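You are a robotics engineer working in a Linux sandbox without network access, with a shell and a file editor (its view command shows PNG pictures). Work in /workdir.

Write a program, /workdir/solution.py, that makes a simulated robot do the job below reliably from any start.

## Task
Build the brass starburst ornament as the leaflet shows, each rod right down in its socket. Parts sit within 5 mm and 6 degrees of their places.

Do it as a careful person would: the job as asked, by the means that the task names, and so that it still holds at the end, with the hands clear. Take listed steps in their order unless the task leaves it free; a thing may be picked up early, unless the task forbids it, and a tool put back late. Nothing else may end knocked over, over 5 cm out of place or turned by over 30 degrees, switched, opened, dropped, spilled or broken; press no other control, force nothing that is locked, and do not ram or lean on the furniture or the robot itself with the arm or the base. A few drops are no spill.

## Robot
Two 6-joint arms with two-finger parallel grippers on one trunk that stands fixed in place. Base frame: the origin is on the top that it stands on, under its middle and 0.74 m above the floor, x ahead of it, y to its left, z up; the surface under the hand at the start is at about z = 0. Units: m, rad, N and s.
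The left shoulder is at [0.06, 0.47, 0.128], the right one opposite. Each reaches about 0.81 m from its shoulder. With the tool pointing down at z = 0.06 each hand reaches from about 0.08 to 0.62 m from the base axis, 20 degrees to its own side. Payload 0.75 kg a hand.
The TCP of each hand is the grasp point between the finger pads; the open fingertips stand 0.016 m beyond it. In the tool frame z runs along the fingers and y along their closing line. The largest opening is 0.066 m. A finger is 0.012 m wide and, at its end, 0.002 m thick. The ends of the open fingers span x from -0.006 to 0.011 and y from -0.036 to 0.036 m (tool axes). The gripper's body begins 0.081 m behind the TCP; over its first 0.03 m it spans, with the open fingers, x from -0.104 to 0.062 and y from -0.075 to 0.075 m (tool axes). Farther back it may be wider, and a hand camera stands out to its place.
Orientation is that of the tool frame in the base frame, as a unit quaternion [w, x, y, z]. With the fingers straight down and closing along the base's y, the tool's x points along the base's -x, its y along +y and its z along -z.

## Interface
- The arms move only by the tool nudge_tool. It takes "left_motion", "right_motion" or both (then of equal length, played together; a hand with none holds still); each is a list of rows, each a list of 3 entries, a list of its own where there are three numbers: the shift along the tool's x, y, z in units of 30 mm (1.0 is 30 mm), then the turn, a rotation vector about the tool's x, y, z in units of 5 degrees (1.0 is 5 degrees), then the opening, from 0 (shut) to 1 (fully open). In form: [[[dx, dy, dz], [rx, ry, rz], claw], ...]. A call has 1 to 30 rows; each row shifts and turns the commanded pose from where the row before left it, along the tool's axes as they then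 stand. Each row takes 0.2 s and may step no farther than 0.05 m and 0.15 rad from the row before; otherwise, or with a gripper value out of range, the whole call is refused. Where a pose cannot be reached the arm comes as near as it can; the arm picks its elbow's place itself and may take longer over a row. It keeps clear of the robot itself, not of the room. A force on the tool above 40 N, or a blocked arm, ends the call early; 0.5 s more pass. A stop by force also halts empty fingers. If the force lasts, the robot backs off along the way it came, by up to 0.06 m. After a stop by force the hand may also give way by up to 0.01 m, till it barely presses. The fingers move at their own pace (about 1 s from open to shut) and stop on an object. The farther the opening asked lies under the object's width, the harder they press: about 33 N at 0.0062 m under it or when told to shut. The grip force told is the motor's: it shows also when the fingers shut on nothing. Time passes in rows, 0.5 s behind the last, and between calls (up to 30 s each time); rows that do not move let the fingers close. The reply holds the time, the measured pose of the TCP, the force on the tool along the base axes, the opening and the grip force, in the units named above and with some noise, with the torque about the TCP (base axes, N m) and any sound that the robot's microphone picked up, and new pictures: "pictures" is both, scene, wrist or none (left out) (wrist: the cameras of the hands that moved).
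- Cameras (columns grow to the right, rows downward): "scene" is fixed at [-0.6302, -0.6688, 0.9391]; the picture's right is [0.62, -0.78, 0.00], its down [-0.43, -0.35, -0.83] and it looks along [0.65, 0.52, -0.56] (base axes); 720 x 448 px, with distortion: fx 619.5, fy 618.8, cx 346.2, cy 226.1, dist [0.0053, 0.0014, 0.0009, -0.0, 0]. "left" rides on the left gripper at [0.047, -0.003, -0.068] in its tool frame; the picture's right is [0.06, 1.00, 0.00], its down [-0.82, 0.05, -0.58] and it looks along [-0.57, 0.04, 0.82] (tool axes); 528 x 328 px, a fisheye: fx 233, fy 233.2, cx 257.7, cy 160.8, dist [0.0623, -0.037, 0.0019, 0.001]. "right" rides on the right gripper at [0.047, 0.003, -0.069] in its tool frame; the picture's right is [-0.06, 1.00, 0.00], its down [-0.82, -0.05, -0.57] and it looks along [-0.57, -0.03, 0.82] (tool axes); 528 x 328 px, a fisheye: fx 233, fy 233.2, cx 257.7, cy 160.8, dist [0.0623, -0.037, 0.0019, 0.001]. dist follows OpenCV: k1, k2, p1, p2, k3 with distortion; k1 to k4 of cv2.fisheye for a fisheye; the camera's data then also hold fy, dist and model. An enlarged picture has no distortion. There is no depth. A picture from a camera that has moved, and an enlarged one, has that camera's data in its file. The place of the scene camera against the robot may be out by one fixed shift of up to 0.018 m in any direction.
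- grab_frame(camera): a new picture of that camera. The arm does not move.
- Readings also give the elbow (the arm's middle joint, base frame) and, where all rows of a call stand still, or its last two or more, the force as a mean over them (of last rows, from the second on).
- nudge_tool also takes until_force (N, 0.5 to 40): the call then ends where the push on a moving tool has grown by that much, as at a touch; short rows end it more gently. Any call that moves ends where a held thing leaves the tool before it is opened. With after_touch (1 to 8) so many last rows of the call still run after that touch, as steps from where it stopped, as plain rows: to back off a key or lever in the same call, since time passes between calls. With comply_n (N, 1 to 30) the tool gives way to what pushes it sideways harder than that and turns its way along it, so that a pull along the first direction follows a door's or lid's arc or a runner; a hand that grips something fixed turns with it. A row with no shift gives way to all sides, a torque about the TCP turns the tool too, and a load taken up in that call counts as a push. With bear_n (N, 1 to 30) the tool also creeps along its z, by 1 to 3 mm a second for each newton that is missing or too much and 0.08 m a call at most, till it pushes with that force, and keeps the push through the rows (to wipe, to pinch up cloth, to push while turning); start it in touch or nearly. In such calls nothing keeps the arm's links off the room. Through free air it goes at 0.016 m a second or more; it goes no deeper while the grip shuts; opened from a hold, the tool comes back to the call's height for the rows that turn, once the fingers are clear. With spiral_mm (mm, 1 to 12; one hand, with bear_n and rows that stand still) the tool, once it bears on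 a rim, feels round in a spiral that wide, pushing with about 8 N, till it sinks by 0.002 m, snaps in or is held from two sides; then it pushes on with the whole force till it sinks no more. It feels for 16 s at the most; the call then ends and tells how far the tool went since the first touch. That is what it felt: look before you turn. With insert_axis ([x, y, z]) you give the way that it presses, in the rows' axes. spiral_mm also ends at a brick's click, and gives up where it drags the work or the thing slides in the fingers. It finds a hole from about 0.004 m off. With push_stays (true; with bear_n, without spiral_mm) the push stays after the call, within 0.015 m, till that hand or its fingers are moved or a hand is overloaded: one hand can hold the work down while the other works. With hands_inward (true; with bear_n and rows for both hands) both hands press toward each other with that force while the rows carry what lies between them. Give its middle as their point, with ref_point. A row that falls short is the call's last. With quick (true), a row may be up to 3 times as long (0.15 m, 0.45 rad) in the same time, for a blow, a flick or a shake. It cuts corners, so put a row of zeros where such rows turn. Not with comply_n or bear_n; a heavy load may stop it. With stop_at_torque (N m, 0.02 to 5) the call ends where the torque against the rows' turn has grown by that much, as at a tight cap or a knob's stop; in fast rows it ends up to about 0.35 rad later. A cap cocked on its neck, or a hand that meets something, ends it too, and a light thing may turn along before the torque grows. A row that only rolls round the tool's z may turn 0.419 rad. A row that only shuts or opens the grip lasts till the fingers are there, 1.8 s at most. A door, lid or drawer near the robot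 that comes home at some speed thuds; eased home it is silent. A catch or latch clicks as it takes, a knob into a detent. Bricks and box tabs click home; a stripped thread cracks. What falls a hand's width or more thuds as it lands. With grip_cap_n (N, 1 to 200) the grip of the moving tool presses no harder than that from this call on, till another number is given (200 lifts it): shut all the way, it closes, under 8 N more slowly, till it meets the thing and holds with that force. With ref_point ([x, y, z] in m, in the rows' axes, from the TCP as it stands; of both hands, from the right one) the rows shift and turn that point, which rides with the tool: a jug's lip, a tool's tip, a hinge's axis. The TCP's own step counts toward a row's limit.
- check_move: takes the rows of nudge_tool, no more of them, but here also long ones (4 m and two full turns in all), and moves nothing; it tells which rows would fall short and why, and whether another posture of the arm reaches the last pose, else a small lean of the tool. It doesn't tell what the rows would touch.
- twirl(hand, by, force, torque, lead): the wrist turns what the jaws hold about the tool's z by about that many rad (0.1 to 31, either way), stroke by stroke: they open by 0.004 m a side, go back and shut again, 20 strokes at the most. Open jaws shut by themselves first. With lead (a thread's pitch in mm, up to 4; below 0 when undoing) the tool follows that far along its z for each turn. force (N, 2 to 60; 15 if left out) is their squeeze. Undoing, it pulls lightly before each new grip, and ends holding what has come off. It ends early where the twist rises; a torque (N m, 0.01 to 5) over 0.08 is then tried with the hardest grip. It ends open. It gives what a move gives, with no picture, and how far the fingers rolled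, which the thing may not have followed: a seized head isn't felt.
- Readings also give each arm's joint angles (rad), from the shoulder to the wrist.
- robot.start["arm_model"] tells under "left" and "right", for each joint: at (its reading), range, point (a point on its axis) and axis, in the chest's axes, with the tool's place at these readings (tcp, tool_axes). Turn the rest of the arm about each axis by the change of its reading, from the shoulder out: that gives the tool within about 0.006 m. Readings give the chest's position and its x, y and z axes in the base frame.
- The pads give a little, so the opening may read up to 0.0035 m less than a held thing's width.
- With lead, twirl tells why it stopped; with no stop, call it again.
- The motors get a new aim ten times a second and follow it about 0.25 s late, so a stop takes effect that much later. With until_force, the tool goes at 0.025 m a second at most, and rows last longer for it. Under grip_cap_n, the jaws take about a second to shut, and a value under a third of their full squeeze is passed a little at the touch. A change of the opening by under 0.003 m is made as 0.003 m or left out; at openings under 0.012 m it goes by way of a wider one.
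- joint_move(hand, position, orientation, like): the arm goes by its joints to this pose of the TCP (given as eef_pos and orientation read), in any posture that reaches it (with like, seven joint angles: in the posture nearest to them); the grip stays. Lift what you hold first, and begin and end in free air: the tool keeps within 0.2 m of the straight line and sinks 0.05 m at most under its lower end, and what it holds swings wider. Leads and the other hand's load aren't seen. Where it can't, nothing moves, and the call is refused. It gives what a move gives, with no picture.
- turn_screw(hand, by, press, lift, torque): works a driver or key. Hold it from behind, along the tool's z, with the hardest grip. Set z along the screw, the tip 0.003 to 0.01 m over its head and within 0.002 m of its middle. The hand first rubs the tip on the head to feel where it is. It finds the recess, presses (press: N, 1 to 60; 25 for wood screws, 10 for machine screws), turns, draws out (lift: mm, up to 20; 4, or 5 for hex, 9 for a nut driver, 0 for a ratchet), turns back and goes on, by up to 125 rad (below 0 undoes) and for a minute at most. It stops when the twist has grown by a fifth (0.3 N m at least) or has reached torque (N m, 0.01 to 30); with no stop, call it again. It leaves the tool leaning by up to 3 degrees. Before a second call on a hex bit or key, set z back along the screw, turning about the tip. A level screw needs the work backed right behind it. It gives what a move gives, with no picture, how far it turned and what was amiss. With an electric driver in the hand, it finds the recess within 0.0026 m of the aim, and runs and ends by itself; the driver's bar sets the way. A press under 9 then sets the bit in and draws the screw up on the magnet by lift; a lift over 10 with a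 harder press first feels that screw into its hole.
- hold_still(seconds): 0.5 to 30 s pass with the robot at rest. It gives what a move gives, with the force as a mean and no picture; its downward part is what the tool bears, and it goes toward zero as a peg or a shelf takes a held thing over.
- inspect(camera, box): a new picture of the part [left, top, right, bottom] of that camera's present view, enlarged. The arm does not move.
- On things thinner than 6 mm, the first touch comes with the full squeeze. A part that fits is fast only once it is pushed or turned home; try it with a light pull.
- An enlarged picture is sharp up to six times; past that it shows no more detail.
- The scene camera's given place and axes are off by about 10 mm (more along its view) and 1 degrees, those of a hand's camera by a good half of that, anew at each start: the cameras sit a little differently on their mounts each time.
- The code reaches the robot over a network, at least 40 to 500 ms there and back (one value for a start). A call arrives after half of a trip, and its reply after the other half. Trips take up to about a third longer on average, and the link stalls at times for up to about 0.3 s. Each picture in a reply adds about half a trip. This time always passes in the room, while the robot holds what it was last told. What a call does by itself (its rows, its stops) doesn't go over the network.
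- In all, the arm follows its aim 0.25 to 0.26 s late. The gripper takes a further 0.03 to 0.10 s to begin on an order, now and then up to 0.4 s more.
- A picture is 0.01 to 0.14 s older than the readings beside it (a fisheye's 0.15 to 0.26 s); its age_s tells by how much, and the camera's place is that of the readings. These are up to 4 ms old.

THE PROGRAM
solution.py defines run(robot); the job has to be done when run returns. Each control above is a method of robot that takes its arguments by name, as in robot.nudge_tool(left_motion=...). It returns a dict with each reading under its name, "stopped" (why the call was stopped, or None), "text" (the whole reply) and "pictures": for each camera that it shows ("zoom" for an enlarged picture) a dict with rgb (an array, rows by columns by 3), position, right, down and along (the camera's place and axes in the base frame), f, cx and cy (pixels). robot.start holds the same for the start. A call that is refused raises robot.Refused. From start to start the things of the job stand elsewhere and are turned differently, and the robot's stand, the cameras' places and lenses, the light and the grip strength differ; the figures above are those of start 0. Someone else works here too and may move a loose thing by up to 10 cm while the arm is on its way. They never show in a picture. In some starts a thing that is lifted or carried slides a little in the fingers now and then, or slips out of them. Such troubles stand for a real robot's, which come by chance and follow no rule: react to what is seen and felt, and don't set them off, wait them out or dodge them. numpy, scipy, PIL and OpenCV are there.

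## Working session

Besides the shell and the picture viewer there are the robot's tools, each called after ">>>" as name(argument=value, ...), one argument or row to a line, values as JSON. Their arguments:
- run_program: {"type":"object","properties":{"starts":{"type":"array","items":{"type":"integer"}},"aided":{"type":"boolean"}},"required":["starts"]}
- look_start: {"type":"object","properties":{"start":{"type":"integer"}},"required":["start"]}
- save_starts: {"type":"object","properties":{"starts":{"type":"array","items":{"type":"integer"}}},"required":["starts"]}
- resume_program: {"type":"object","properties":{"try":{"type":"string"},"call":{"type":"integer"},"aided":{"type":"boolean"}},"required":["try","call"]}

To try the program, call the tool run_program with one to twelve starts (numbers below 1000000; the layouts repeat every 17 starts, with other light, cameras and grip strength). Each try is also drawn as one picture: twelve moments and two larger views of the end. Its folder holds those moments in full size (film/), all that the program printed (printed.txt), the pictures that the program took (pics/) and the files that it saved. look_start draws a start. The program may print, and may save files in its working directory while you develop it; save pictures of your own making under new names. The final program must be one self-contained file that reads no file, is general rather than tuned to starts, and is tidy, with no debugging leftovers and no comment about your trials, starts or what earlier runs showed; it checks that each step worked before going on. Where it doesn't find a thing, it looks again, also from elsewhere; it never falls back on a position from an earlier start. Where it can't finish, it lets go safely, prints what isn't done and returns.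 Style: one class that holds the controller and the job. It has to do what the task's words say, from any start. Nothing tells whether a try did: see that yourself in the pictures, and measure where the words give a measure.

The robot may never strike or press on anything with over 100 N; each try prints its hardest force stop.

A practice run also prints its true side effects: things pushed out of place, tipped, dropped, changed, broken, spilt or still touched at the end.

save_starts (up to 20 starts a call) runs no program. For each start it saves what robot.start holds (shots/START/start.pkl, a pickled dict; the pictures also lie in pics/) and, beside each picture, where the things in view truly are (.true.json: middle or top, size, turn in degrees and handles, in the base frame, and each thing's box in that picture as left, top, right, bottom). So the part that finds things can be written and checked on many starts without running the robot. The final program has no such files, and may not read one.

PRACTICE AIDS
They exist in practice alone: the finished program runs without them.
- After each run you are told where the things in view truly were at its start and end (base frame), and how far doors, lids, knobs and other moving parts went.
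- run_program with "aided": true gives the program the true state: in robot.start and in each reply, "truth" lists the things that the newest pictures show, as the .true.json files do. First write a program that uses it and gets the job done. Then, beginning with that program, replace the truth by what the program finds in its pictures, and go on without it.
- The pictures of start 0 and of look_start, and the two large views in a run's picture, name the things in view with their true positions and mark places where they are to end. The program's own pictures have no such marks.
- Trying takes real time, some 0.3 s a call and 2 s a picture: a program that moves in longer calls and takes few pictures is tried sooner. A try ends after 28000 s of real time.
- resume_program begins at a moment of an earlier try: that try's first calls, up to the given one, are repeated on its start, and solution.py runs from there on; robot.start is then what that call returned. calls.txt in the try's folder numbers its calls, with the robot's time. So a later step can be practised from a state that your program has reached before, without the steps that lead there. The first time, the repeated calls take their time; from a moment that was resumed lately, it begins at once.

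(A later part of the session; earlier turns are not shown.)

View /workdir/dev/v.png

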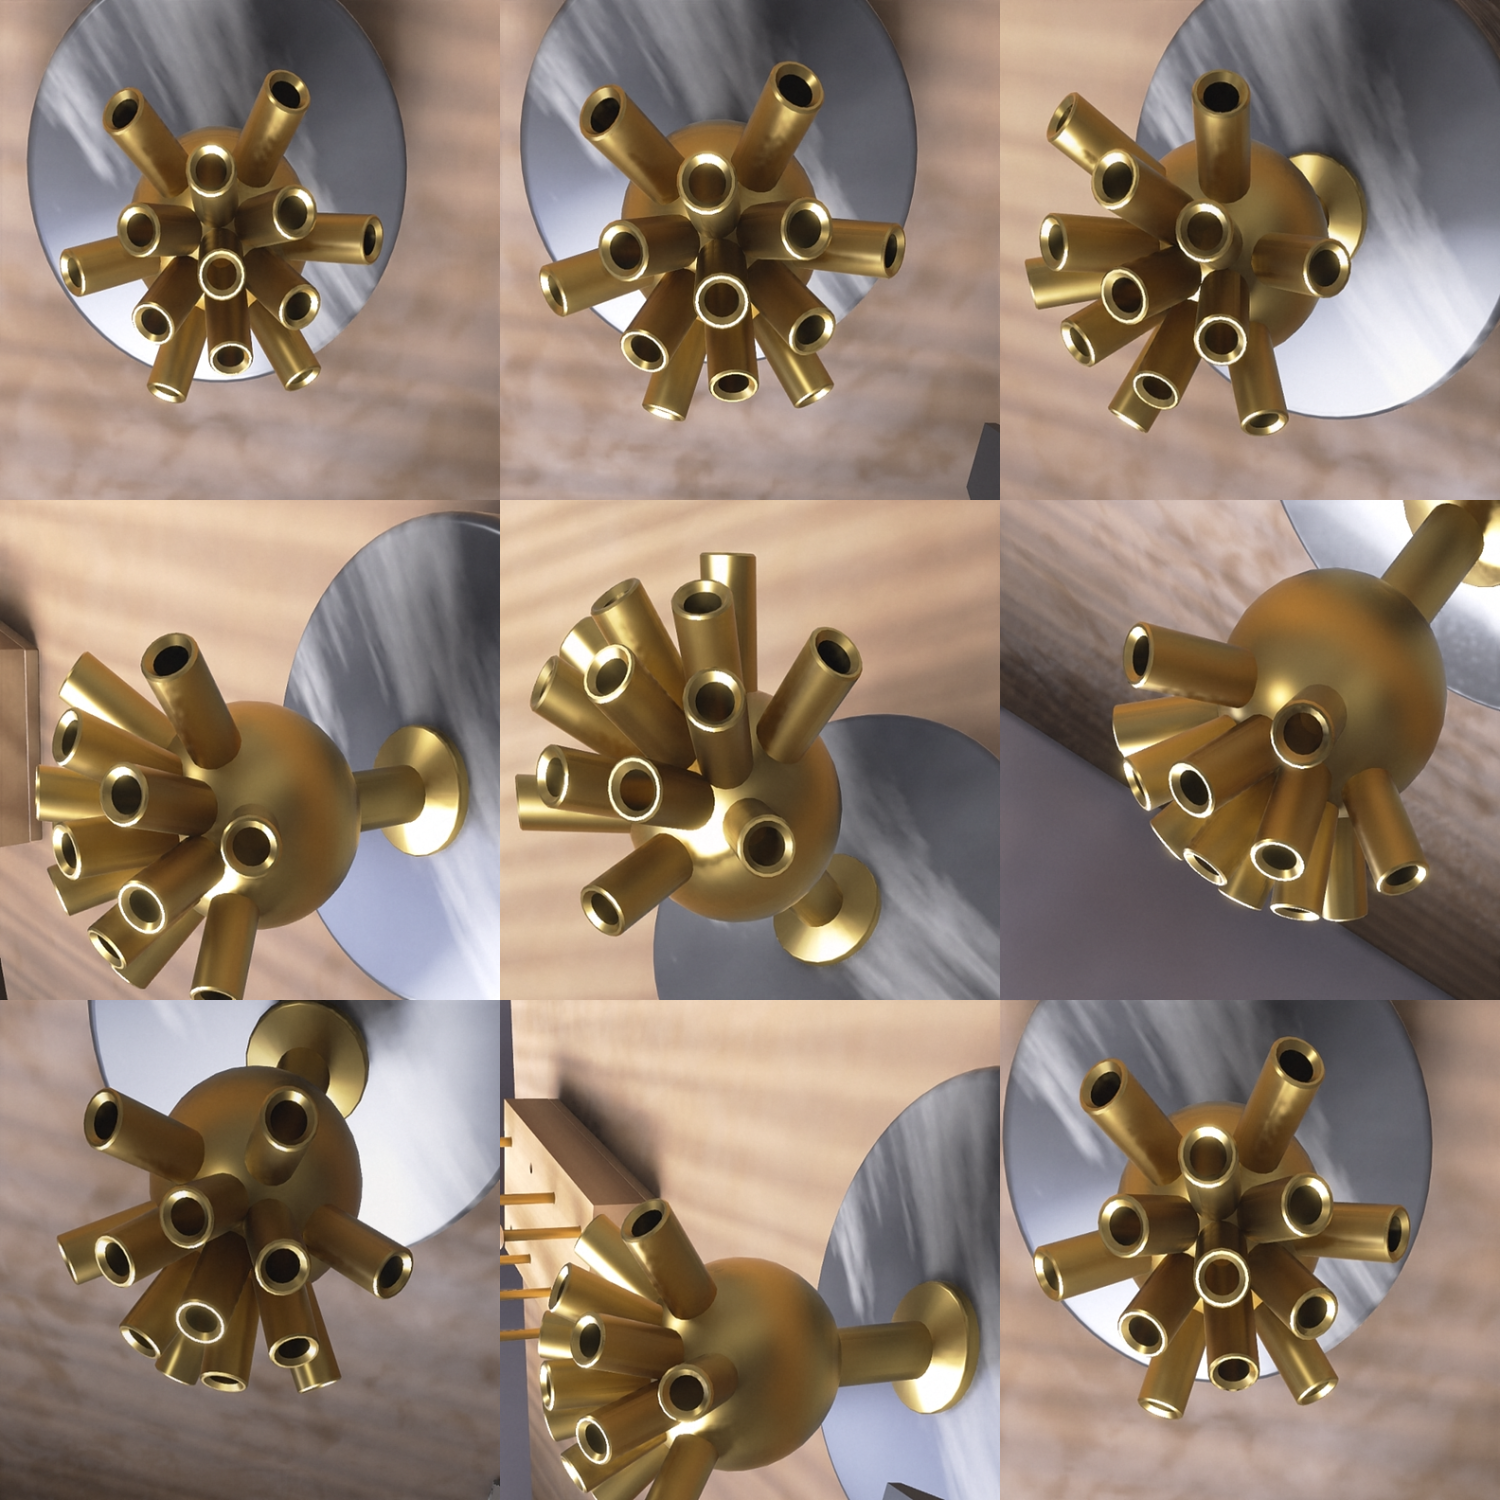

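```bash
cd /workdir; cat > dev/ba.py <<'E'
import pickle,numpy as np,cv2
from scipy.optimize import least_squares
from scipy.spatial.transform import Rotation as Rot
np.set_printoptions(precision=4,suppress=True,linewidth=200)
L=pickle.load(open('runs/004_start4/log.pkl','rb'))
Z=[l[3] for l in L if l[0]=='zoom']
for l in L:
    if l[0]=='zoom': print(l[2],{k:v for k,v in l[3].items() if k in('f','cx','cy','along')})
k=528/500
pts={0:[(221,274),(210,169),(293,212),(299,305),(232,357),(153,323),(138,230),(288,92),(372,238),(303,377),(165,394),(71,272),(123,109)],
1:[(721,300),(706,180),(806,226),(812,331),(733,386),(644,349),(623,246),(797,86),(895,247),(815,396),(663,413),(551,293),(602,111)],
2:[(1124,295),(1115,181),(1203,230),(1220,341),(1154,391),(1076,344),(1052,242),(1221,93),(1327,268),(1266,421),None,None,(1062,115)],
3:[None,(65,736),(123,795),(140,905),(105,951),(65,855),None,(167,657),(250,848),None,None,None,None]}
off={0:(0,0),1:(500,0),2:(1000,0),3:(0,500)}
def model(g):
    r0,r1,r2,t1,t2=g
    P=[[0,0,r0]]
    for r,t,o in((r1,t1,0),(r2,t2,30)):
        for i in range(6):
            a=np.radians(o+60*i)*S; P.append([r*np.sin(t)*np.cos(a),r*np.sin(t)*np.sin(a),r*np.cos(t)])
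    return np.array(P)
for S in(1,-1):
    def res(x):
        P=model([0.05,0.05,0.05*x[0],x[1],x[2]]); out=[]
        for j,i in enumerate(pts):
            R=Rot.from_rotvec(x[3+6*j:6+6*j]).as_matrix(); X=P@R.T+x[6+6*j:9+6*j]; z=Z[i]
            for n,p in enumerate(pts[i]):
                if p is not None: out+=list(X[n,:2]/X[n,2]*z['f']+[z['cx'],z['cy']]-(np.array(p)-off[i])*k)
        return np.array(out)
    x=[1,0.45,0.9]
    for i in pts:
        z=Z[i]; C=np.c_[z['right'],z['down'],z['along']]
        x+=list(Rot.from_matrix(C.T@Rot.from_euler('z',180,degrees=True).as_matrix()).as_rotvec())+list(C.T@([0.28,0.086,0.1]-z['position']))
    o=least_squares(res,x); print(S,np.std(o.fun),o.x[0],np.degrees(o.x[1:3]))
    for j,i in enumerate(pts):
        z=Z[i]; C=np.c_[z['right'],z['down'],z['along']]
        print(C@o.x[6+6*j:9+6*j]+z['position'],Rot.from_matrix(C@Rot.from_rotvec(o.x[3+6*j:6+6*j]).as_matrix()).as_euler('xyz',degrees=True))
a=cv2.resize(Z[1]['rgb'][50:450,30:430,::-1],None,fx=3,fy=3,interpolation=cv2.INTER_CUBIC); cv2.imwrite('dev/v.png',a)
E
python3 dev/ba.py; python3 -c "import torch" ; pip list 2>/dev/null | head -30; which gcc g++ cc
```

```text
('', [np.float64(203.8955447913333), np.float64(5.138464822300492), np.float64(313.8955447913333), np.float64(115.13846482230049)]) {'along': array([ 0.5766,  0.0327, -0.8164]), 'f': 901.1, 'cx': 258.2, 'cy': 706.4}
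('', [np.float64(187.74651884877932), np.float64(10.775813929401068), np.float64(327.7465188487793), np.float64(150.77581392940107)]) {'along': array([ 0.5758,  0.0357, -0.8168]), 'f': 740.9, 'cx': 263.8, 'cy': 559.5}
('', [np.float64(195.37686219082644), np.float64(15.104243056544007), np.float64(305.37686219082644), np.float64(125.10424305654401)]) {'along': array([ 0.5692, -0.3298, -0.7532]), 'f': 929.5, 'cx': 298.8, 'cy': 671.3}
('', [np.float64(184.64471242675296), np.float64(16.908338997938856), np.float64(294.64471242675296), np.float64(126.90833899793886)]) {'along': array([ 0.5754, -0.6073, -0.5479]), 'f': 923.3, 'cx': 349.6, 'cy': 662.8}
('', [np.float64(190.5585236996517), np.float64(2.501588200336826), np.float64(300.5585236996517), np.float64(112.50158820033683)]) {'along': array([-0.1178, -0.4761, -0.8714]), 'f': 880.7, 'cx': 320.1, 'cy': 712.4}
('', [np.float64(189.09974146437344), np.float64(27.85422875493498), np.float64(299.09974146437344), np.float64(137.85422875493498)]) {'along': array([ 0.9731, -0.087 , -0.2135]), 'f': 962.5, 'cx': 329.2, 'cy': 622.7}
('', [np.float64(197.52345543997433), np.float64(22.77360532440288), np.float64(307.5234554399743), np.float64(132.77360532440287)]) {'along': array([ 0.8281, -0.0933, -0.5528]), 'f': 955.9, 'cx': 289.0, 'cy': 643.3}
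('', [np.float64(237.0548916949403), np.float64(20.239715367337055), np.float64(347.0548916949403), np.float64(130.23971536733706)]) {'along': array([ 0.5698, -0.7903, -0.225 ]), 'f': 913.8, 'cx': 102.8, 'cy': 648.6}
('', [np.float64(200.2482837706385), np.float64(12.43730182073294), np.float64(310.2482837706385), np.float64(122.43730182073294)]) {'along': array([ 0.5743,  0.0417, -0.8175]), 'f': 924.1, 'cx': 275.8, 'cy': 681.0}
1 6.61045469068511 1.3485436456808817 [55.6526 98.3016]
[ 0.3048  0.0756 -0.0619] [-176.4054   18.7598 -170.258 ]
[0.3088 0.0769 0.0031] [-173.6573   27.9864 -168.1349]
[ 0.3168 -0.0134 -0.0004] [-122.3065    9.4772 -163.4158]
[ 0.319  -0.0325  0.0766] [ -45.6575    6.0951 -142.2915]
-1 3.0915177981987845 0.9870397336770315 [25.3914 51.8818]
[0.2737 0.0775 0.0875] [   1.5794   -2.1771 -171.1934]
[0.2764 0.0787 0.0936] [   1.6091   -1.2935 -170.2507]
[0.2793 0.0682 0.0993] [   2.856    -1.5288 -169.9156]
[0.2893 0.0671 0.1073] [   0.2746   -3.9754 -173.7955]Traceback (most recent call last):
  File "<string>", line 1, in <module>
    import torch
ModuleNotFoundError: No module named 'torch'
which: no gcc in (/usr/local/sbin:/usr/local/bin:/usr/sbin:/usr/bin:/sbin:/bin)
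which: no g++ in (/usr/local/sbin:/usr/local/bin:/usr/sbin:/usr/bin:/sbin:/bin)
which: no cc in (/usr/local/sbin:/usr/local/bin:/usr/sbin:/usr/bin:/sbin:/bin)
```

View /workdir/dev/v.png

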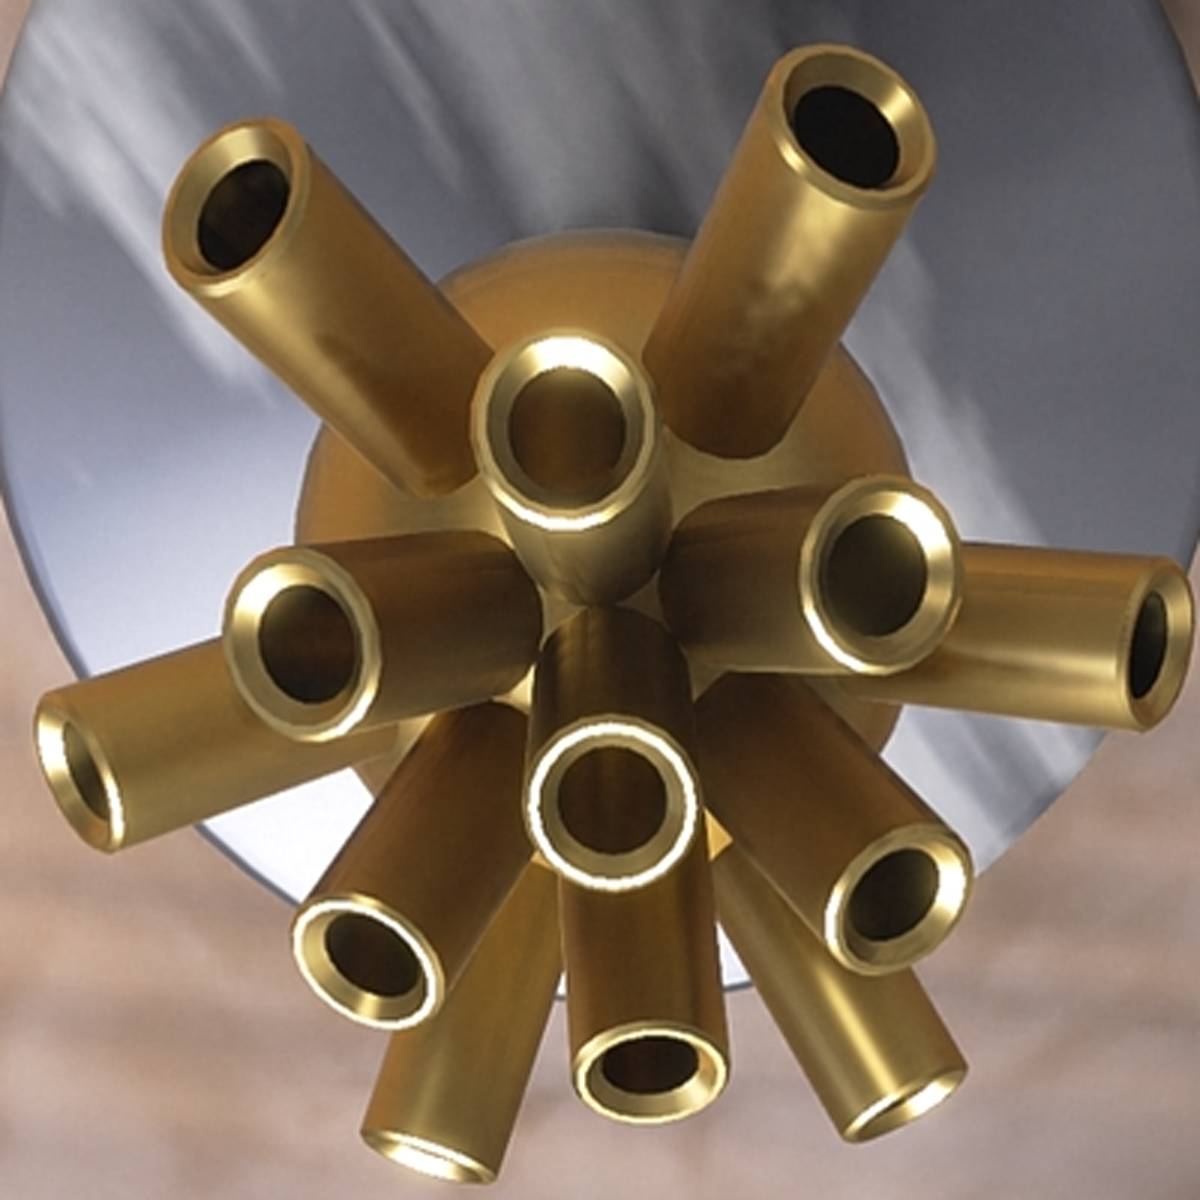

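```bash
cd /workdir; cat >> dev/ba.py <<'E'
S=-1
def res2(x):
    A=x[24:].reshape(12,2)
    P=np.vstack([[0,0,1],np.c_[np.sin(A[:,0])*np.cos(A[:,1]),np.sin(A[:,0])*np.sin(A[:,1]),np.cos(A[:,0])]])*0.052; out=[]
    for j,i in enumerate(pts):
        R=Rot.from_rotvec(x[6*j:3+6*j]).as_matrix(); X=P@R.T+x[3+6*j:6+6*j]; z=Z[i]
        for n,p in enumerate(pts[i]):
            if p is not None: out+=list(X[n,:2]/X[n,2]*z['f']+[z['cx'],z['cy']]-(np.array(p)-off[i])*k)
    out.append(100*A[0,1])
    return np.array(out)
x=list(o.x[3:])
for t,of in((25,0),(52,30)):
    for i in range(6): x+=[np.radians(t),-np.radians(of+60*i)]
o=least_squares(res2,x); print(np.std(o.fun)); print(np.degrees(o.x[24:].reshape(12,2)).round(1).T)
for j,i in enumerate(pts):
    z=Z[i]; C=np.c_[z['right'],z['down'],z['along']]
    print(C@o.x[3+6*j:6+6*j]+z['position'],Rot.from_matrix(C@Rot.from_rotvec(o.x[6*j:3+6*j]).as_matrix()).as_euler('xyz',degrees=True))
E
python3 dev/ba.py | tail -7
```

```text
2.68082776994221
[[  26.    26.6   26.4   28.    26.6   26.9   53.3   53.8   54.3   66.3   58.1   54.5]
 [   0.   -59.7 -120.1 -180.8 -242.1 -300.1  -30.   -89.3 -150.5 -209.7 -268.5 -329.5]]
[0.2764 0.0784 0.0653] [  -0.0442   -3.0401 -170.9999]
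[0.28   0.0792 0.0791] [   0.6689   -1.3512 -170.0049]
[0.2832 0.0591 0.0841] [   2.5802   -1.6115 -169.9682]
[0.294  0.0544 0.0996] [  -0.2593   -3.3525 -173.9172]
```

```bash
cd /workdir; cat >> dev/ba.py <<'E'
def model(g):
    r0,r1,r2,t1,t2=g
    P=[[0,0,r0]]
    for r,t,o in((r1,t1,0),(r2,t2,30)):
        for i in range(6):
            a=np.radians(o+60*i)*S; P.append([r*np.sin(t)*np.cos(a),r*np.sin(t)*np.sin(a),r*np.cos(t)])
    return np.array(P)
def res(x):
    P=model([0.055,0.055*x[-1],0.055*x[0],x[1],x[2]]); out=[]
    for j,i in enumerate(pts):
        R=Rot.from_rotvec(x[3+6*j:6+6*j]).as_matrix(); X=P@R.T+x[6+6*j:9+6*j]; z=Z[i]
        for n,p in enumerate(pts[i]):
            if p is not None: out+=list(X[n,:2]/X[n,2]*z['f']+[z['cx'],z['cy']]-(np.array(p)-off[i])*k)
    return np.array(out+[10*(x[0]-x[-1])])
o=least_squares(res,np.r_[1,.45,.9,o.x[:24],1]); print(np.std(o.fun),o.x[0],o.x[-1],np.degrees(o.x[1:3])); print(o.fun[:-1].reshape(-1,2).round(1).T)
E
python3 dev/ba.py | tail -8
```

```text
[0.28   0.0792 0.0791] [   0.6689   -1.3512 -170.0049]
[0.2832 0.0591 0.0841] [   2.5802   -1.6115 -169.9682]
[0.294  0.0544 0.0996] [  -0.2593   -3.3525 -173.9172]
3.074100817245473 1.0046176254079666 1.0046154007962498 [26.5113 53.9369]
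[[  0.3   0.6   1.3   0.5  -1.6  -0.1   0.3  -1.1  -1.   -0.2   0.9   1.   -0.8   0.1   0.1   0.4   0.5   0.7  -0.4  -0.6  -0.7  -1.9  -0.1   0.4   1.6  -0.2  -0.4  -1.5   0.2  -0.1   0.8   0.1
    0.3   0.5   1.2  -1.1  -0.2   0.5  -2.5   0.9   4.   -3.1   1.2  -0.9]
 [ -0.3  -0.5  -0.5   1.8   0.8  -0.2  -0.7  -1.7   0.9   0.7  -1.7   0.6   1.   -1.3  -1.    0.2  -0.7  -0.5   1.3   3.2  -1.5   2.6   0.3   0.6  -2.   -0.8   1.2  -1.4   1.2  -0.7  -1.2  -0.8
    0.5   0.   -0.2   0.5   0.9  -6.2   2.6   0.2 -18.2  17.8  -1.6   5.7]]
```

```bash
cd /workdir; cat > dev/lay.py <<'E'
import json,numpy as np,pickle
for s in range(17):
    seen={}
    for c in ('scene','left','right'):
        for th in json.load(open(f'shots/{s}/pics/000_{c}.true.json'))['things']: seen[(th['name'],tuple(th['centre']))]=th
    T=list(seen.values()); o=''
    for b in T:
        if 'block' in b['name']:
            a=np.radians(b['yaw']); R=np.array([[np.cos(a),np.sin(a)],[-np.sin(a),np.cos(a)]])
            g=[['.']*4,['.']*4]
            for r in T:
                if 'tipped' in r['name']:
                    v=R@(np.array(r['centre'][:2])-b['centre'][:2])
                    if abs(v[0])<.1 and abs(v[1])<.05: g[int(v[1]>0)][int(round(v[0]/.056+1.5))]={'l':'G','b':'B','s':'W'}[r['name'][0]]
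            o+=' '+('L' if b['centre'][1]>0 else 'R')+':'+''.join(g[0])+'/'+''.join(g[1])
    print(s,o,[t for t in T if 'leaflet' in t['name']])
E
python3 dev/lay.py
```

```text
0  L:BWB./WGWB R:WB.W/BWB. []
1  L:BWB./WGWB R:WB.W/BWB. []
2  L:BWB./WGWB R:WB../BWB. [{'name': 'starburst leaflet', 'centre': [0.476, 0.362, 0.133], 'size': [0.42, 0.193, 0.265], 'yaw': -101.0, 'tilt': 0, 'foot_top_z': [0.0, 0.265], 'box': [386, 44, 522, 280]}]
3  R:WB.W/BWB. L:BWB./WGWB []
4  L:BWB./WGWB R:WB.W/BWB. []
5  L:BWB./WGWB R:WB.W/BWB. []
6  L:BWB./WGWB [{'name': 'starburst leaflet', 'centre': [0.527, 0.397, 0.133], 'size': [0.42, 0.193, 0.265], 'yaw': -88.0, 'tilt': 0, 'foot_top_z': [0.0, 0.265], 'box': [375, 90, 527, 272]}]
7  R:WB.W/BWB. L:BWB./WGWB []
8  L:BWB./WGWB [{'name': 'starburst leaflet', 'centre': [0.47, 0.394, 0.133], 'size': [0.42, 0.193, 0.265], 'yaw': -93.0, 'tilt': 0, 'foot_top_z': [0.0, 0.265], 'box': [385, 44, 524, 264]}]
9  L:BWB./WGWB R:WB.W/BWB. []
10  L:BWB./WGWB [{'name': 'starburst leaflet', 'centre': [0.57, 0.399, 0.133], 'size': [0.42, 0.193, 0.265], 'yaw': -85.0, 'tilt': 0, 'foot_top_z': [0.0, 0.265], 'box': [384, 140, 517, 292]}]
11  L:BWB./WGWB [{'name': 'starburst leaflet', 'centre': [0.434, 0.367, 0.133], 'size': [0.42, 0.193, 0.265], 'yaw': -88.0, 'tilt': 0, 'foot_top_z': [0.0, 0.265]}]
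12  L:BWB./WGWB R:WB.W/BWB. []
13  L:BWB./WGWB [{'name': 'starburst leaflet', 'centre': [0.56, 0.4, 0.133], 'size': [0.42, 0.193, 0.265], 'yaw': -87.0, 'tilt': 0, 'foot_top_z': [0.0, 0.265], 'box': [382, 136, 511, 317]}]
14  R:WB.W/BWB. L:BWB./WGWB []
15  L:BWB./WGWB R:WB.W/BWB. []
16  L:BWB./WGWB R:WB.W/BWB. []
```

```bash
cd /workdir; cat > dev/reach.py <<'E'
import json,numpy as np,pickle
np.set_printoptions(precision=3,suppress=True,linewidth=200)
rng=np.random.default_rng(0)
Z=rng.normal(size=(20000,3)); Z/=np.linalg.norm(Z,axis=1)[:,None]; Z=Z[Z[:,2]>-0.1]
ST={}
for s in range(17):
    for c in ('scene','left','right'):
        for th in json.load(open(f'shots/{s}/pics/000_{c}.true.json'))['things']:
            if 'stand' in th['name']: ST[s]=th
    st=ST[s]; hub=np.array(st['centre'][:2]+[0.1]); out=f'{s:2d} {hub[:2]} '
    for ring,(t,off,L) in enumerate(((0,0,.15),(26,0,0.125),(52,30,0.1))):
        for k in range(6 if ring else 1):
            az=((st['yaw']+off)%60+60*k); a=np.radians(az); tt=np.radians(t)
            d=np.array([np.sin(tt)*np.cos(a),np.sin(tt)*np.sin(a),np.cos(tt)])
            r=[]
            for sy in(1,-1):
                ok=np.ones(len(Z),bool)
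                for rr in (0.028+L-0.01,0.06+L-0.01):
                    w=hub+d*rr+0.2*Z; ok&=np.linalg.norm(w-[0.06,0.47*sy,0.128],axis=1)<0.59
                r.append(int(np.degrees(np.arccos((Z[ok]@d).max()))) if ok.any() else 99)
            out+=f'{az:3.0f}:{r[0]:2d}/{r[1]:2d} '
        out+='| '
    print(out)
E
python3 dev/reach.py
```

```text
 0 [0.221 0.103]  15: 0/33 |  15: 2/52  75: 0/72 135: 1/51 195: 0/ 7 255:13/ 1 315:19/ 8 |  45: 0/92 105: 0/91 165: 0/27 225: 2/ 0 285:48/ 1 345:21/29 | 
 1 [0.227 0.057]  33: 0/24 |  33: 0/52  93: 1/59 153: 0/27 213: 1/ 0 273:33/ 1 333:24/13 |   3:13/43  63: 0/89 123: 0/62 183: 1/ 1 243:36/ 0 303:60/ 0 | 
 2 [0.173 0.061]  23: 0/22 |  23: 0/42  83: 0/59 143: 0/35 203: 1/ 1 263:26/ 0 323:21/ 0 |  53: 0/80 113: 0/73 173: 0/ 8 233:27/ 1 293:55/ 0 353:11/21 | 
 3 [ 0.266 -0.022]  48:19/10 |  48: 0/45 108: 0/36 168: 1/ 1 228:33/ 0 288:57/ 0 348:39/15 |  18:18/50  78: 0/72 138: 0/24 198: 7/ 0 258:71/ 0 318:77/ 0 | 
 4 [0.28  0.086]  11: 0/35 |  11: 6/54  71: 0/73 131: 0/50 191: 1/ 6 251:20/ 0 311:33/10 |  41: 0/94 101: 0/90 161: 1/25 221: 3/ 0 281:57/ 0 341:42/32 | 
 5 [ 0.267 -0.055]  58:27/ 2 |  58: 0/39 118: 0/23 178: 6/ 0 238:48/ 0 298:64/ 0 358:40/16 |  28:12/52  88: 1/60 148: 0/ 2 208:28/ 0 268:86/ 0 328:78/ 1 | 
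 6 [0.274 0.08 ]  21: 0/32 |  21: 0/58  81: 0/70 141: 0/42 201: 1/ 1 261:26/ 1 321:32/16 |  51: 0/97 111: 0/80 171: 0/10 231:16/ 1 291:61/ 0 351:33/42 | 
 7 [ 0.163 -0.003]  16: 8/ 6 |  16: 1/22  76: 0/43 136: 0/24 196: 6/ 0 256:40/ 0 316:38/ 0 |  46: 0/59 106: 0/61 166: 0/ 0 226:40/ 0 286:72/ 0 346:32/ 0 | 
 8 [0.22  0.094]  48: 0/32 |  48: 0/66 108: 0/63 168: 1/25 228: 0/ 0 288:24/ 0 348: 6/31 |  18: 0/65  78: 0/100 138: 0/57 198: 0/ 0 258:38/ 0 318:44/ 0 | 
 9 [0.199 0.012]  50: 5/12 |  50: 0/45 110: 0/41 170: 0/ 2 230:25/ 0 290:44/ 0 350:21/13 |  20: 1/47  80: 0/76 140: 0/34 200: 2/ 1 260:62/ 0 320:58/ 0 | 
10 [0.257 0.084]  16: 0/32 |  16: 1/53  76: 0/70 136: 0/46 196: 0/ 2 256:21/ 0 316:30/10 |  46: 0/93 106: 0/85 166: 0/19 226: 9/ 0 286:57/ 0 346:33/33 | 
11 [0.131 0.044]   4: 0/16 |   4: 0/20  64: 0/51 124: 1/43 184: 0/ 3 244:23/ 1 304:28/ 0 |  34: 1/56  94: 0/79 154: 0/31 214:16/ 0 274:58/ 0 334:27/ 0 | 
12 [0.279 0.096]  22: 0/36 |  22: 0/62  82: 0/74 142: 0/46 202: 1/ 1 262:22/ 0 322:29/20 |  52: 0/102 112: 0/84 172: 0/13 232:13/ 1 292:58/ 0 352:31/47 | 
13 [0.284 0.097]  47: 0/37 |  47: 0/74 107: 0/67 167: 1/27 227: 1/ 0 287:31/ 0 347:19/40 |  17: 5/77  77: 0/106 137: 0/58 197: 0/ 0 257:38/ 0 317:56/ 3 | 
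14 [ 0.268 -0.011]   9:17/12 |   9:23/31  69: 0/49 129: 0/27 189: 2/ 1 249:43/ 0 309:53/ 0 |  39: 0/69  99: 0/64 159: 0/ 1 219:29/ 0 279:80/ 0 339:60/ 9 | 
15 [0.302 0.04 ]  20:10/26 |  20:12/53  80: 1/63 140: 0/33 200: 0/ 0 260:38/ 0 320:44/11 |  50: 0/90 110: 0/70 170: 0/ 0 230:28/ 1 290:73/ 0 350:47/39 | 
16 [0.295 0.102]  50: 0/39 |  50: 0/77 110: 0/68 170: 0/26 230: 4/ 0 290:31/ 1 350:19/45 |  20: 3/83  80: 0/109 140: 0/56 200: 1/ 1 260:40/ 0 320:56/10 | 
```

```bash
cd /workdir; cat > dev/geo.py <<'E'
import pickle,numpy as np,cv2
from scipy.optimize import least_squares
from scipy.spatial.transform import Rotation as Rot
np.set_printoptions(precision=4,suppress=True,linewidth=200)
def unit(v): return v/np.linalg.norm(v,axis=-1,keepdims=True)
def rv(v): return Rot.from_rotvec(v).as_matrix()
L=pickle.load(open('runs/004_start4/log.pkl','rb'))
Z=[l[3] for l in L if l[0]=='zoom']
names='Lm t1 t2 Ro lip Rc Rb dc Rs hb rstem L0 L2'.split()
G0=np.array([0.052,np.radians(26),np.radians(52),0.0056,0.0007,0.0049,0.0034,0.0015,0.026,-0.05,0.007,0,0])
def dirs(t1,t2):
    a=np.radians(np.r_[0,60*np.arange(6),30+60*np.arange(6)]); t=np.r_[0,[t1]*6,[t2]*6]
    return np.c_[np.sin(t)*np.cos(a),np.sin(t)*np.sin(a),np.cos(t)]
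def perp(a):
    u=unit(np.cross(a,[0.3,0.9,0.1])); return u,np.cross(a,u)
def circ(c,a,r,n):
    u,v=perp(a); w=np.arange(n)*2*np.pi/n; N=np.outer(np.cos(w),u)+np.outer(np.sin(w),v)
    return c+r*N,np.cross(a,N),N
def sil(c,a,r,s,eye):
    e=eye-c; e=e-a*(e@a); d=np.linalg.norm(e); e=e/d; b=np.cross(a,e); k=min(r/d,1)
    N=np.vstack([np.tile(e*k+sg*b*np.sqrt(1-k*k),(len(s),1)) for sg in(1,-1)])
    return c+np.outer(np.r_[s,s],a)+r*N,np.tile(a,(len(N),1)),N
def samples(G,eye):
    Lm,t1,t2,Ro,lip,Rc,Rb,dc,Rs,hb,rst,L0,L2=G; out=[]
    D=dirs(t1,t2); z=np.array([0,0,1.]); LL=Lm+np.r_[L0,[0]*6,[L2]*6]
    for i,d in enumerate(D):
        out.append((*circ(d*(LL[i]-dc),d,Rb,24),0,i))
        out.append((*circ(d*(LL[i]-lip),d,Ro,32),1,i))
        out.append((*sil(0*d,d,Ro,np.linspace(0.028,0.049,12),eye),2,i))
    dd=np.linalg.norm(eye); e=eye/dd
    out.append((*circ(e*Rs*Rs/dd,e,Rs*np.sqrt(1-(Rs/dd)**2),100),3,-1))
    out.append((*circ(z*hb,z,0.06,200),4,-1))
    out.append((*sil(0*z,z,rst,np.linspace(-0.042,-0.027,8),eye),5,-1))
    X,T,N=[np.vstack([o[k] for o in out]) for k in range(3)]
    K=np.concatenate([[o[3]]*len(o[0]) for o in out]); I=np.concatenate([[o[4]]*len(o[0]) for o in out])
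    return X,T,N,K,I
def hits(X,eye,A,U,Ln,R):
    V=eye-X; P=X[:,None]-A[None]
    pa=np.einsum('nmk,mk->nm',P,U); va=V@U.T
    a=(V*V).sum(1)[:,None]-va**2+1e-15; b=np.einsum('nmk,nk->nm',P,V)-pa*va; c=(P*P).sum(2)-pa**2-R**2
    disc=b*b-a*c; s=np.sqrt(np.maximum(disc,0)); va=np.where(abs(va)<1e-12,1e-12,va)
    s0,s1=-pa/va,(Ln-pa)/va
    return (disc>0)&(np.maximum(np.maximum((-b-s)/a,np.minimum(s0,s1)),0)<np.minimum(np.minimum((-b+s)/a,np.maximum(s0,s1)),1))
def visible(G,eye,X,N,K,I):
    Lm,t1,t2,Ro,lip,Rc,Rb,dc,Rs,hb,rst,L0,L2=G; D=dirs(t1,t2)
    A=np.vstack([0*D,[0,0,hb],[0,0,hb]]); U=np.vstack([D,[0,0,1],[0,0,-1]])
    H=hits(X+N*0.0002,eye,A,U,np.r_[[Lm]*13,-hb,0.05],np.r_[[Ro]*13,rst,0.06])
    own=np.where(I>=0)[0]; H[own,I[own]]=False
    V=unit(eye-X); Y=X+N*0.0002; b=(Y*V).sum(1); vis=~H.any(1)&~((b<0)&((Y*Y).sum(1)-b*b<Rs**2))
    ax=D[np.maximum(I,0)]; ca=(V*ax).sum(1); lat=V-ax*ca[:,None]
    vis&=(K!=0)|((ca>0.2)&(np.linalg.norm(N*Rb+lat*(dc/np.maximum(ca,.01))[:,None],axis=1)<Rc-0.0001))
    vis&=(K!=1)|((N*V).sum(1)*ca<0.03)
    vis&=(K!=4)|((N*V).sum(1)<0.0)
    return vis
def proj(z,R,t,X):
    Y=X@R.T+t; return Y[:,:2]/Y[:,2:]*z['f']+[z['cx'],z['cy']]
def measure(z,R,t,G,sig):
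    eye=-R.T@t; X,T,N,K,I=samples(G,eye); vis=visible(G,eye,X,N,K,I)
    p=proj(z,R,t,X); tt=unit(proj(z,R,t,X+1e-4*T)-p); n=np.c_[tt[:,1],-tt[:,0]]; n*=np.sign(((proj(z,R,t,X+1e-4*N)-p)*n).sum(1))[:,None]
    vis&=(p>5).all(1)&(p<522).all(1)
    s=np.linspace(-3*sig,3*sig,37); q=(p[:,None]+s[None,:,None]*n[:,None]).astype(np.float32)
    if 'g' not in z:
        im=cv2.GaussianBlur(z['rgb'].astype(np.float32),(0,0),0.8); z['im']=im+20
        z['g']=(cv2.Sobel(im,-1,1,0)/8/z['im']**.5,cv2.Sobel(im,-1,0,1)/8/z['im']**.5)
    g=cv2.remap(z['g'][0],q,None,cv2.INTER_LINEAR)*n[:,None,0:1]+cv2.remap(z['g'][1],q,None,cv2.INTER_LINEAR)*n[:,None,1:2]
    e=np.where((K==0)[:,None],np.maximum(g.sum(2),0)/1.73,np.linalg.norm(g,axis=2))
    w=e**3*np.exp(-.5*(s/sig)**2)+1e-9; d=(w*s).sum(1)/w.sum(1); st=(w*e).sum(1)/w.sum(1)
    return vis,p+d[:,None]*n,n,np.minimum(st,0.8),K
def fit(Zs,poses,G,sig,free):
    M=[measure(z,R,t,G,sig) for z,(R,t) in zip(Zs,poses)]
    def un(x):
        g=G.copy(); g[free]+=x[6*len(Zs):]
        return [(rv(x[6*i:6*i+3])@R,t+x[6*i+3:6*i+6]) for i,(R,t) in enumerate(poses)],g
    def res(x):
        ps,g=un(x); o=[]
        for z,(R,t),(vis,q,n,w,K) in zip(Zs,ps,M):
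            o.append((((proj(z,R,t,samples(g,-R.T@t)[0])-q)*n).sum(1)*w)[vis])
        return np.concatenate(o)
    x=np.zeros(6*len(Zs)+len(free)); r=res(x); J=np.array([(res(x+1e-6*np.eye(len(x))[i])-r)/1e-6 for i in range(len(x))]).T
    for it in range(4):
        w=1/(1+((r+J@x)/(sig*0.5))**2); x=-np.linalg.lstsq(J*w[:,None]**.5,r*w**.5,rcond=None)[0]
    return (*un(x*1.3),np.median(abs(r)))
def draw(z,R,t,G):
    eye=-R.T@t; X,T,N,K,I=samples(G,eye); vis=visible(G,eye,X,N,K,I); im=cv2.resize(z['rgb'][:,:,::-1],None,fx=2,fy=2,interpolation=cv2.INTER_CUBIC)
    for p,k in zip(proj(z,R,t,X)[vis],K[vis]): cv2.circle(im,tuple(np.round(p*2+.5).astype(int)),1,(0,255,0) if k else (0,0,255),-1)
    return im
if __name__=='__main__':
    ctr={0:(221,274),1:(221,300),2:(124,295),3:(65,295),4:(160,175),5:(165,330),6:(200,320),7:(50,370),8:(227,278)}
    poses=[];G=G0.copy()
    for i,z in enumerate(Z):
        C=np.c_[z['right'],z['down'],z['along']]; best=None
        R=C.T@rv([0,0,np.radians(11)]); t0=C.T@([0.28,0.086,0.1]-z['position'])
        measure(z,R,t0,G,2)
        dark=-cv2.GaussianBlur(np.log(z['im'].sum(2)),(0,0),5)+cv2.GaussianBlur(np.log(z['im'].sum(2)),(0,0),14)
        D=dirs(*G[1:3]); ok=(D@R.T@unit(-t0))>0.55
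        for dx in np.arange(-.025,.025,.001):
            for dy in np.arange(-.025,.025,.001):
              for sc in(0.96,1,1.04):
                t=(t0+[dx,dy,0])*sc; p=np.clip(proj(z,R,t,D[ok]*.05).astype(int),0,527); v=np.minimum(dark[p[:,1],p[:,0]],0.3).sum()
                if best is None or v>best[0]: best=v,t
        ps=[(R,best[1])]
        for sig in(8,8,8,6,6,6,4,4,4,3,3,2,2): ps,_,m=fit([z],ps,G,sig,[])
        poses+=ps; print(i,m)
    for sig in(3,3,3,3,2,2,2,2,1.5,1.5,1.5,1.5,1.5,1.5):
        poses,G,m=fit(Z,poses,G,sig,[0,1,2,3,4,6,7,8,9,10,11,12])
    print(m,{n:round(np.degrees(g) if n[0]=='t' else g*1000,2) for n,g in zip(names,G)})
    for z,(R,t) in zip(Z,poses):
        C=np.c_[z['right'],z['down'],z['along']]; print(C@t+z['position'],Rot.from_matrix(C@R).as_euler('xyz',degrees=True))
    ims=[draw(z,*p,G) for z,p in zip(Z,poses)]
    cv2.imwrite('dev/v.png',cv2.resize(np.vstack([np.hstack(ims[i:i+2]) for i in(1,4)]),None,fx=.7,fy=.7,interpolation=cv2.INTER_AREA))
    pickle.dump((poses,G),open('dev/geo.pkl','wb'))
E
time python3 dev/geo.py
```

```text
0 0.8809022747923589
1 0.7703249485757635
2 0.7826438309287984
3 0.6032063974471752
4 0.7247868709652789
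5 0.5868717695779883
6 0.6538954913154212
7 0.8516761307241434
8 0.8953897227206038
0.31044594192930514 {'Lm': np.float64(-257946.93), 't1': np.float64(25.91), 't2': np.float64(52.03), 'Ro': np.float64(5.33), 'lip': np.float64(-257993.21), 'Rc': np.float64(4.9), 'Rb': np.float64(-57686.92), 'dc': np.float64(14860913.86), 'Rs': np.float64(24.07), 'hb': np.float64(-57.05), 'rstem': np.float64(7.45), 'L0': np.float64(0.04), 'L2': np.float64(0.07)}
[0.271  0.0778 0.1046] [-1.3331  2.969   8.7531]
[0.273  0.0788 0.1058] [-1.4982  3.0606  9.5426]
[0.2763 0.0757 0.1129] [-2.2734  1.6443 10.1709]
[0.2897 0.0807 0.1182] [-2.18   -0.2499 12.1625]
[0.2814 0.077  0.1165] [-4.4504  1.0073 11.0967]
[0.2758 0.0911 0.0967] [ 1.7386  2.4569 11.549 ]
[0.2708 0.0812 0.1016] [-0.1894  3.1472  9.9251]
[0.299  0.0863 0.1175] [-1.979  -1.3005 13.9389]
[0.2718 0.0782 0.1052] [-1.4035  2.9898  9.1077]
real	0m31.991s
user	0m33.677s
sys	0m0.268s
```

View /workdir/dev/v.png

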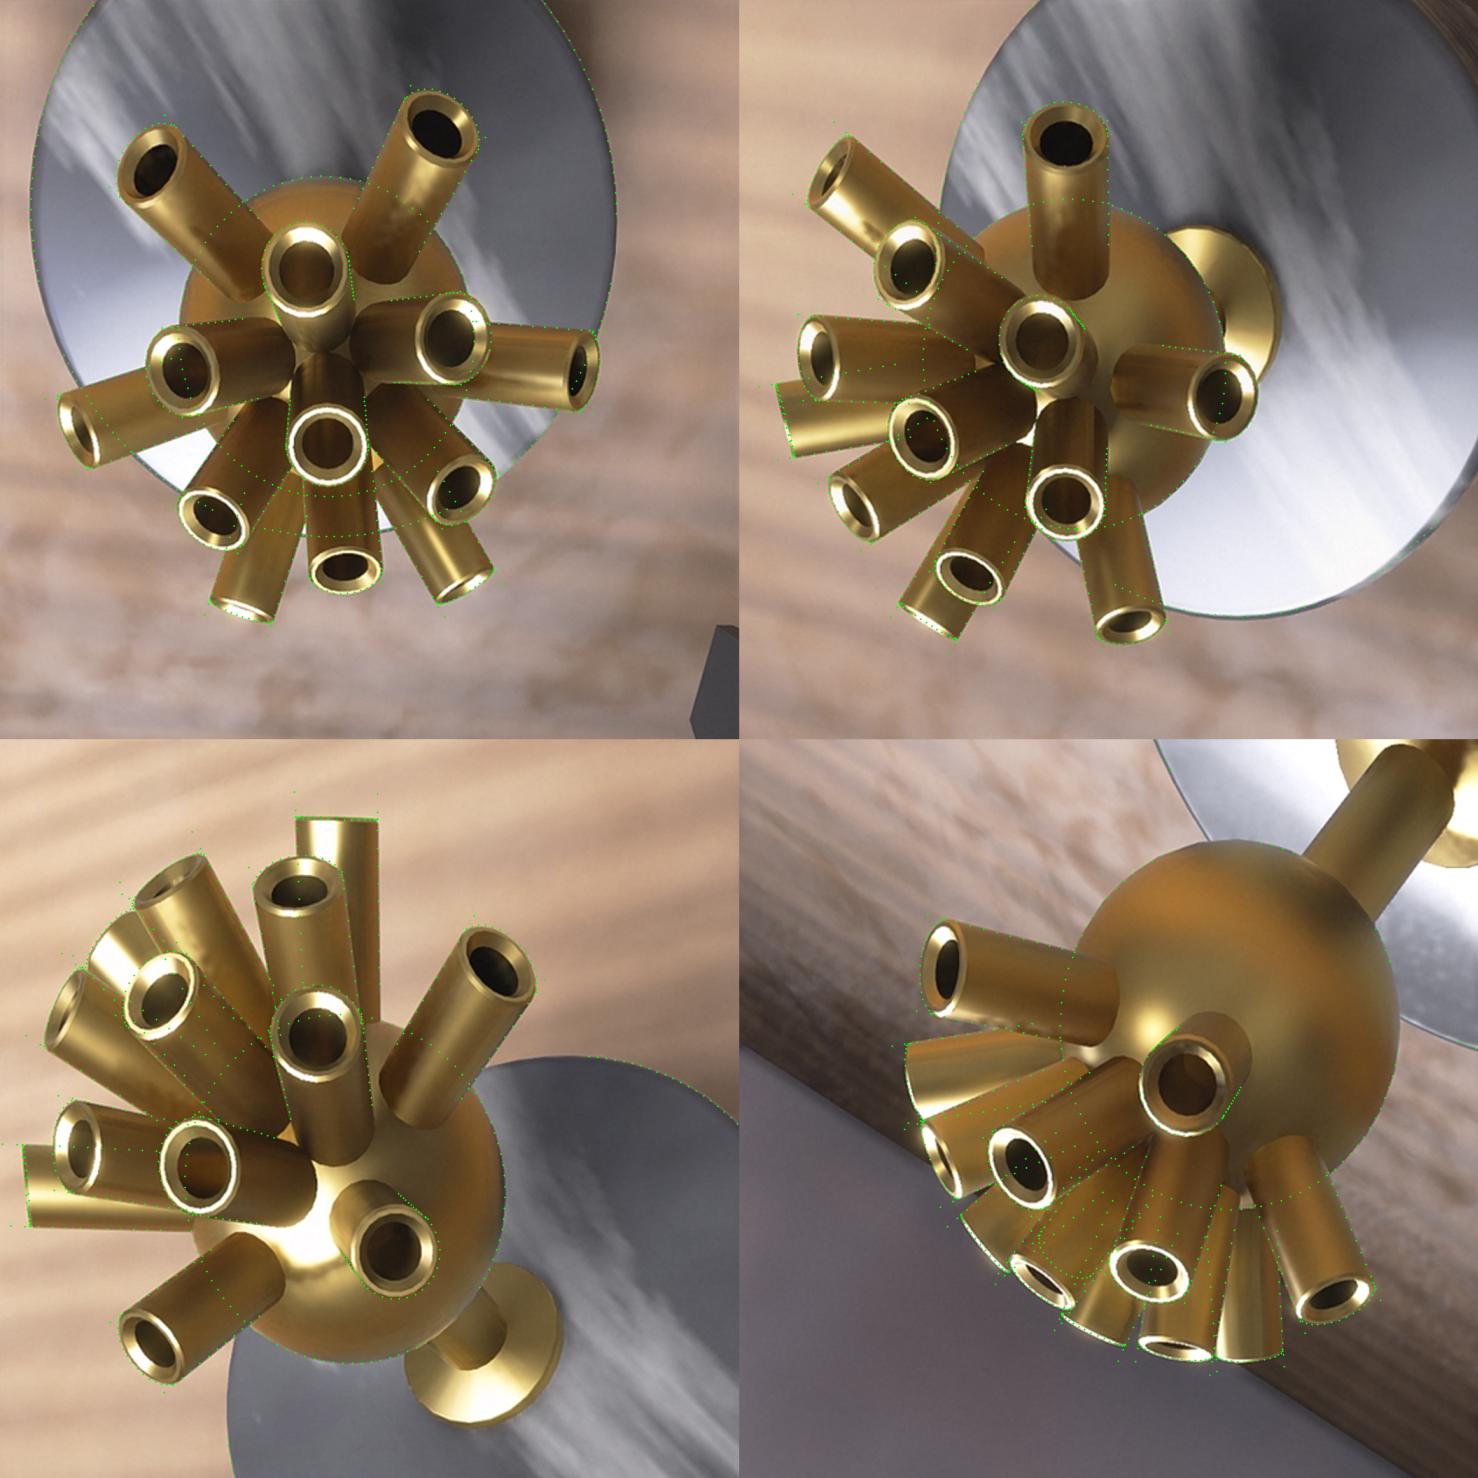

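```bash
cd /workdir; sed -i 's/^G0=.*/G0=np.array([0.047,np.radians(26),np.radians(52),0.0053,0.0006,0.0047,0.0033,0.0015,0.024,-0.057,0.007,0,0])/; s/\[0,1,2,3,4,6,7,8,9,10,11,12\]/[0,1,2,3,6,7,8,9,10,11,12]/; s/0.028,0.049/0.026,0.045/; s/D\[ok\]\*.05/D[ok]*.045/; s/\[0.28,0.086,0.1\]/[0.28,0.086,0.105]/; s/-0.042,-0.027/-0.048,-0.026/' dev/geo.py; python3 dev/geo.py
```

```text
0 0.3043590984110076
1 0.38300720945144695
2 0.38557405536876094
3 0.38915035158537153
4 0.3666823479532222
5 0.29845622319359366
6 0.4128738870525596
7 0.2923001035634431
8 0.33065824235488905
0.2434000652599461 {'Lm': np.float64(46.82), 't1': np.float64(25.76), 't2': np.float64(51.66), 'Ro': np.float64(5.35), 'lip': np.float64(0.6), 'Rc': np.float64(4.7), 'Rb': np.float64(3.38), 'dc': np.float64(1.46), 'Rs': np.float64(24.0), 'hb': np.float64(-57.33), 'rstem': np.float64(7.01), 'L0': np.float64(0.01), 'L2': np.float64(0.0)}
[0.2709 0.0778 0.1052] [-1.3739  2.893   8.7404]
[0.2729 0.0788 0.106 ] [-1.5256  2.9865  9.5304]
[0.2762 0.0759 0.1131] [-2.3933  1.5619 10.1819]
[0.2896 0.0809 0.1183] [-2.6404 -0.3023 12.1605]
[0.2815 0.0771 0.1165] [-4.5176  1.1835 11.0374]
[0.2755 0.0912 0.0968] [ 1.4884  2.0476 11.4535]
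[0.2703 0.0814 0.1023] [-0.277   2.8289  9.9326]
[0.2989 0.0866 0.1175] [-2.3384 -1.3446 13.842 ]
[0.2717 0.0782 0.1057] [-1.448   2.8842  9.097 ]
```

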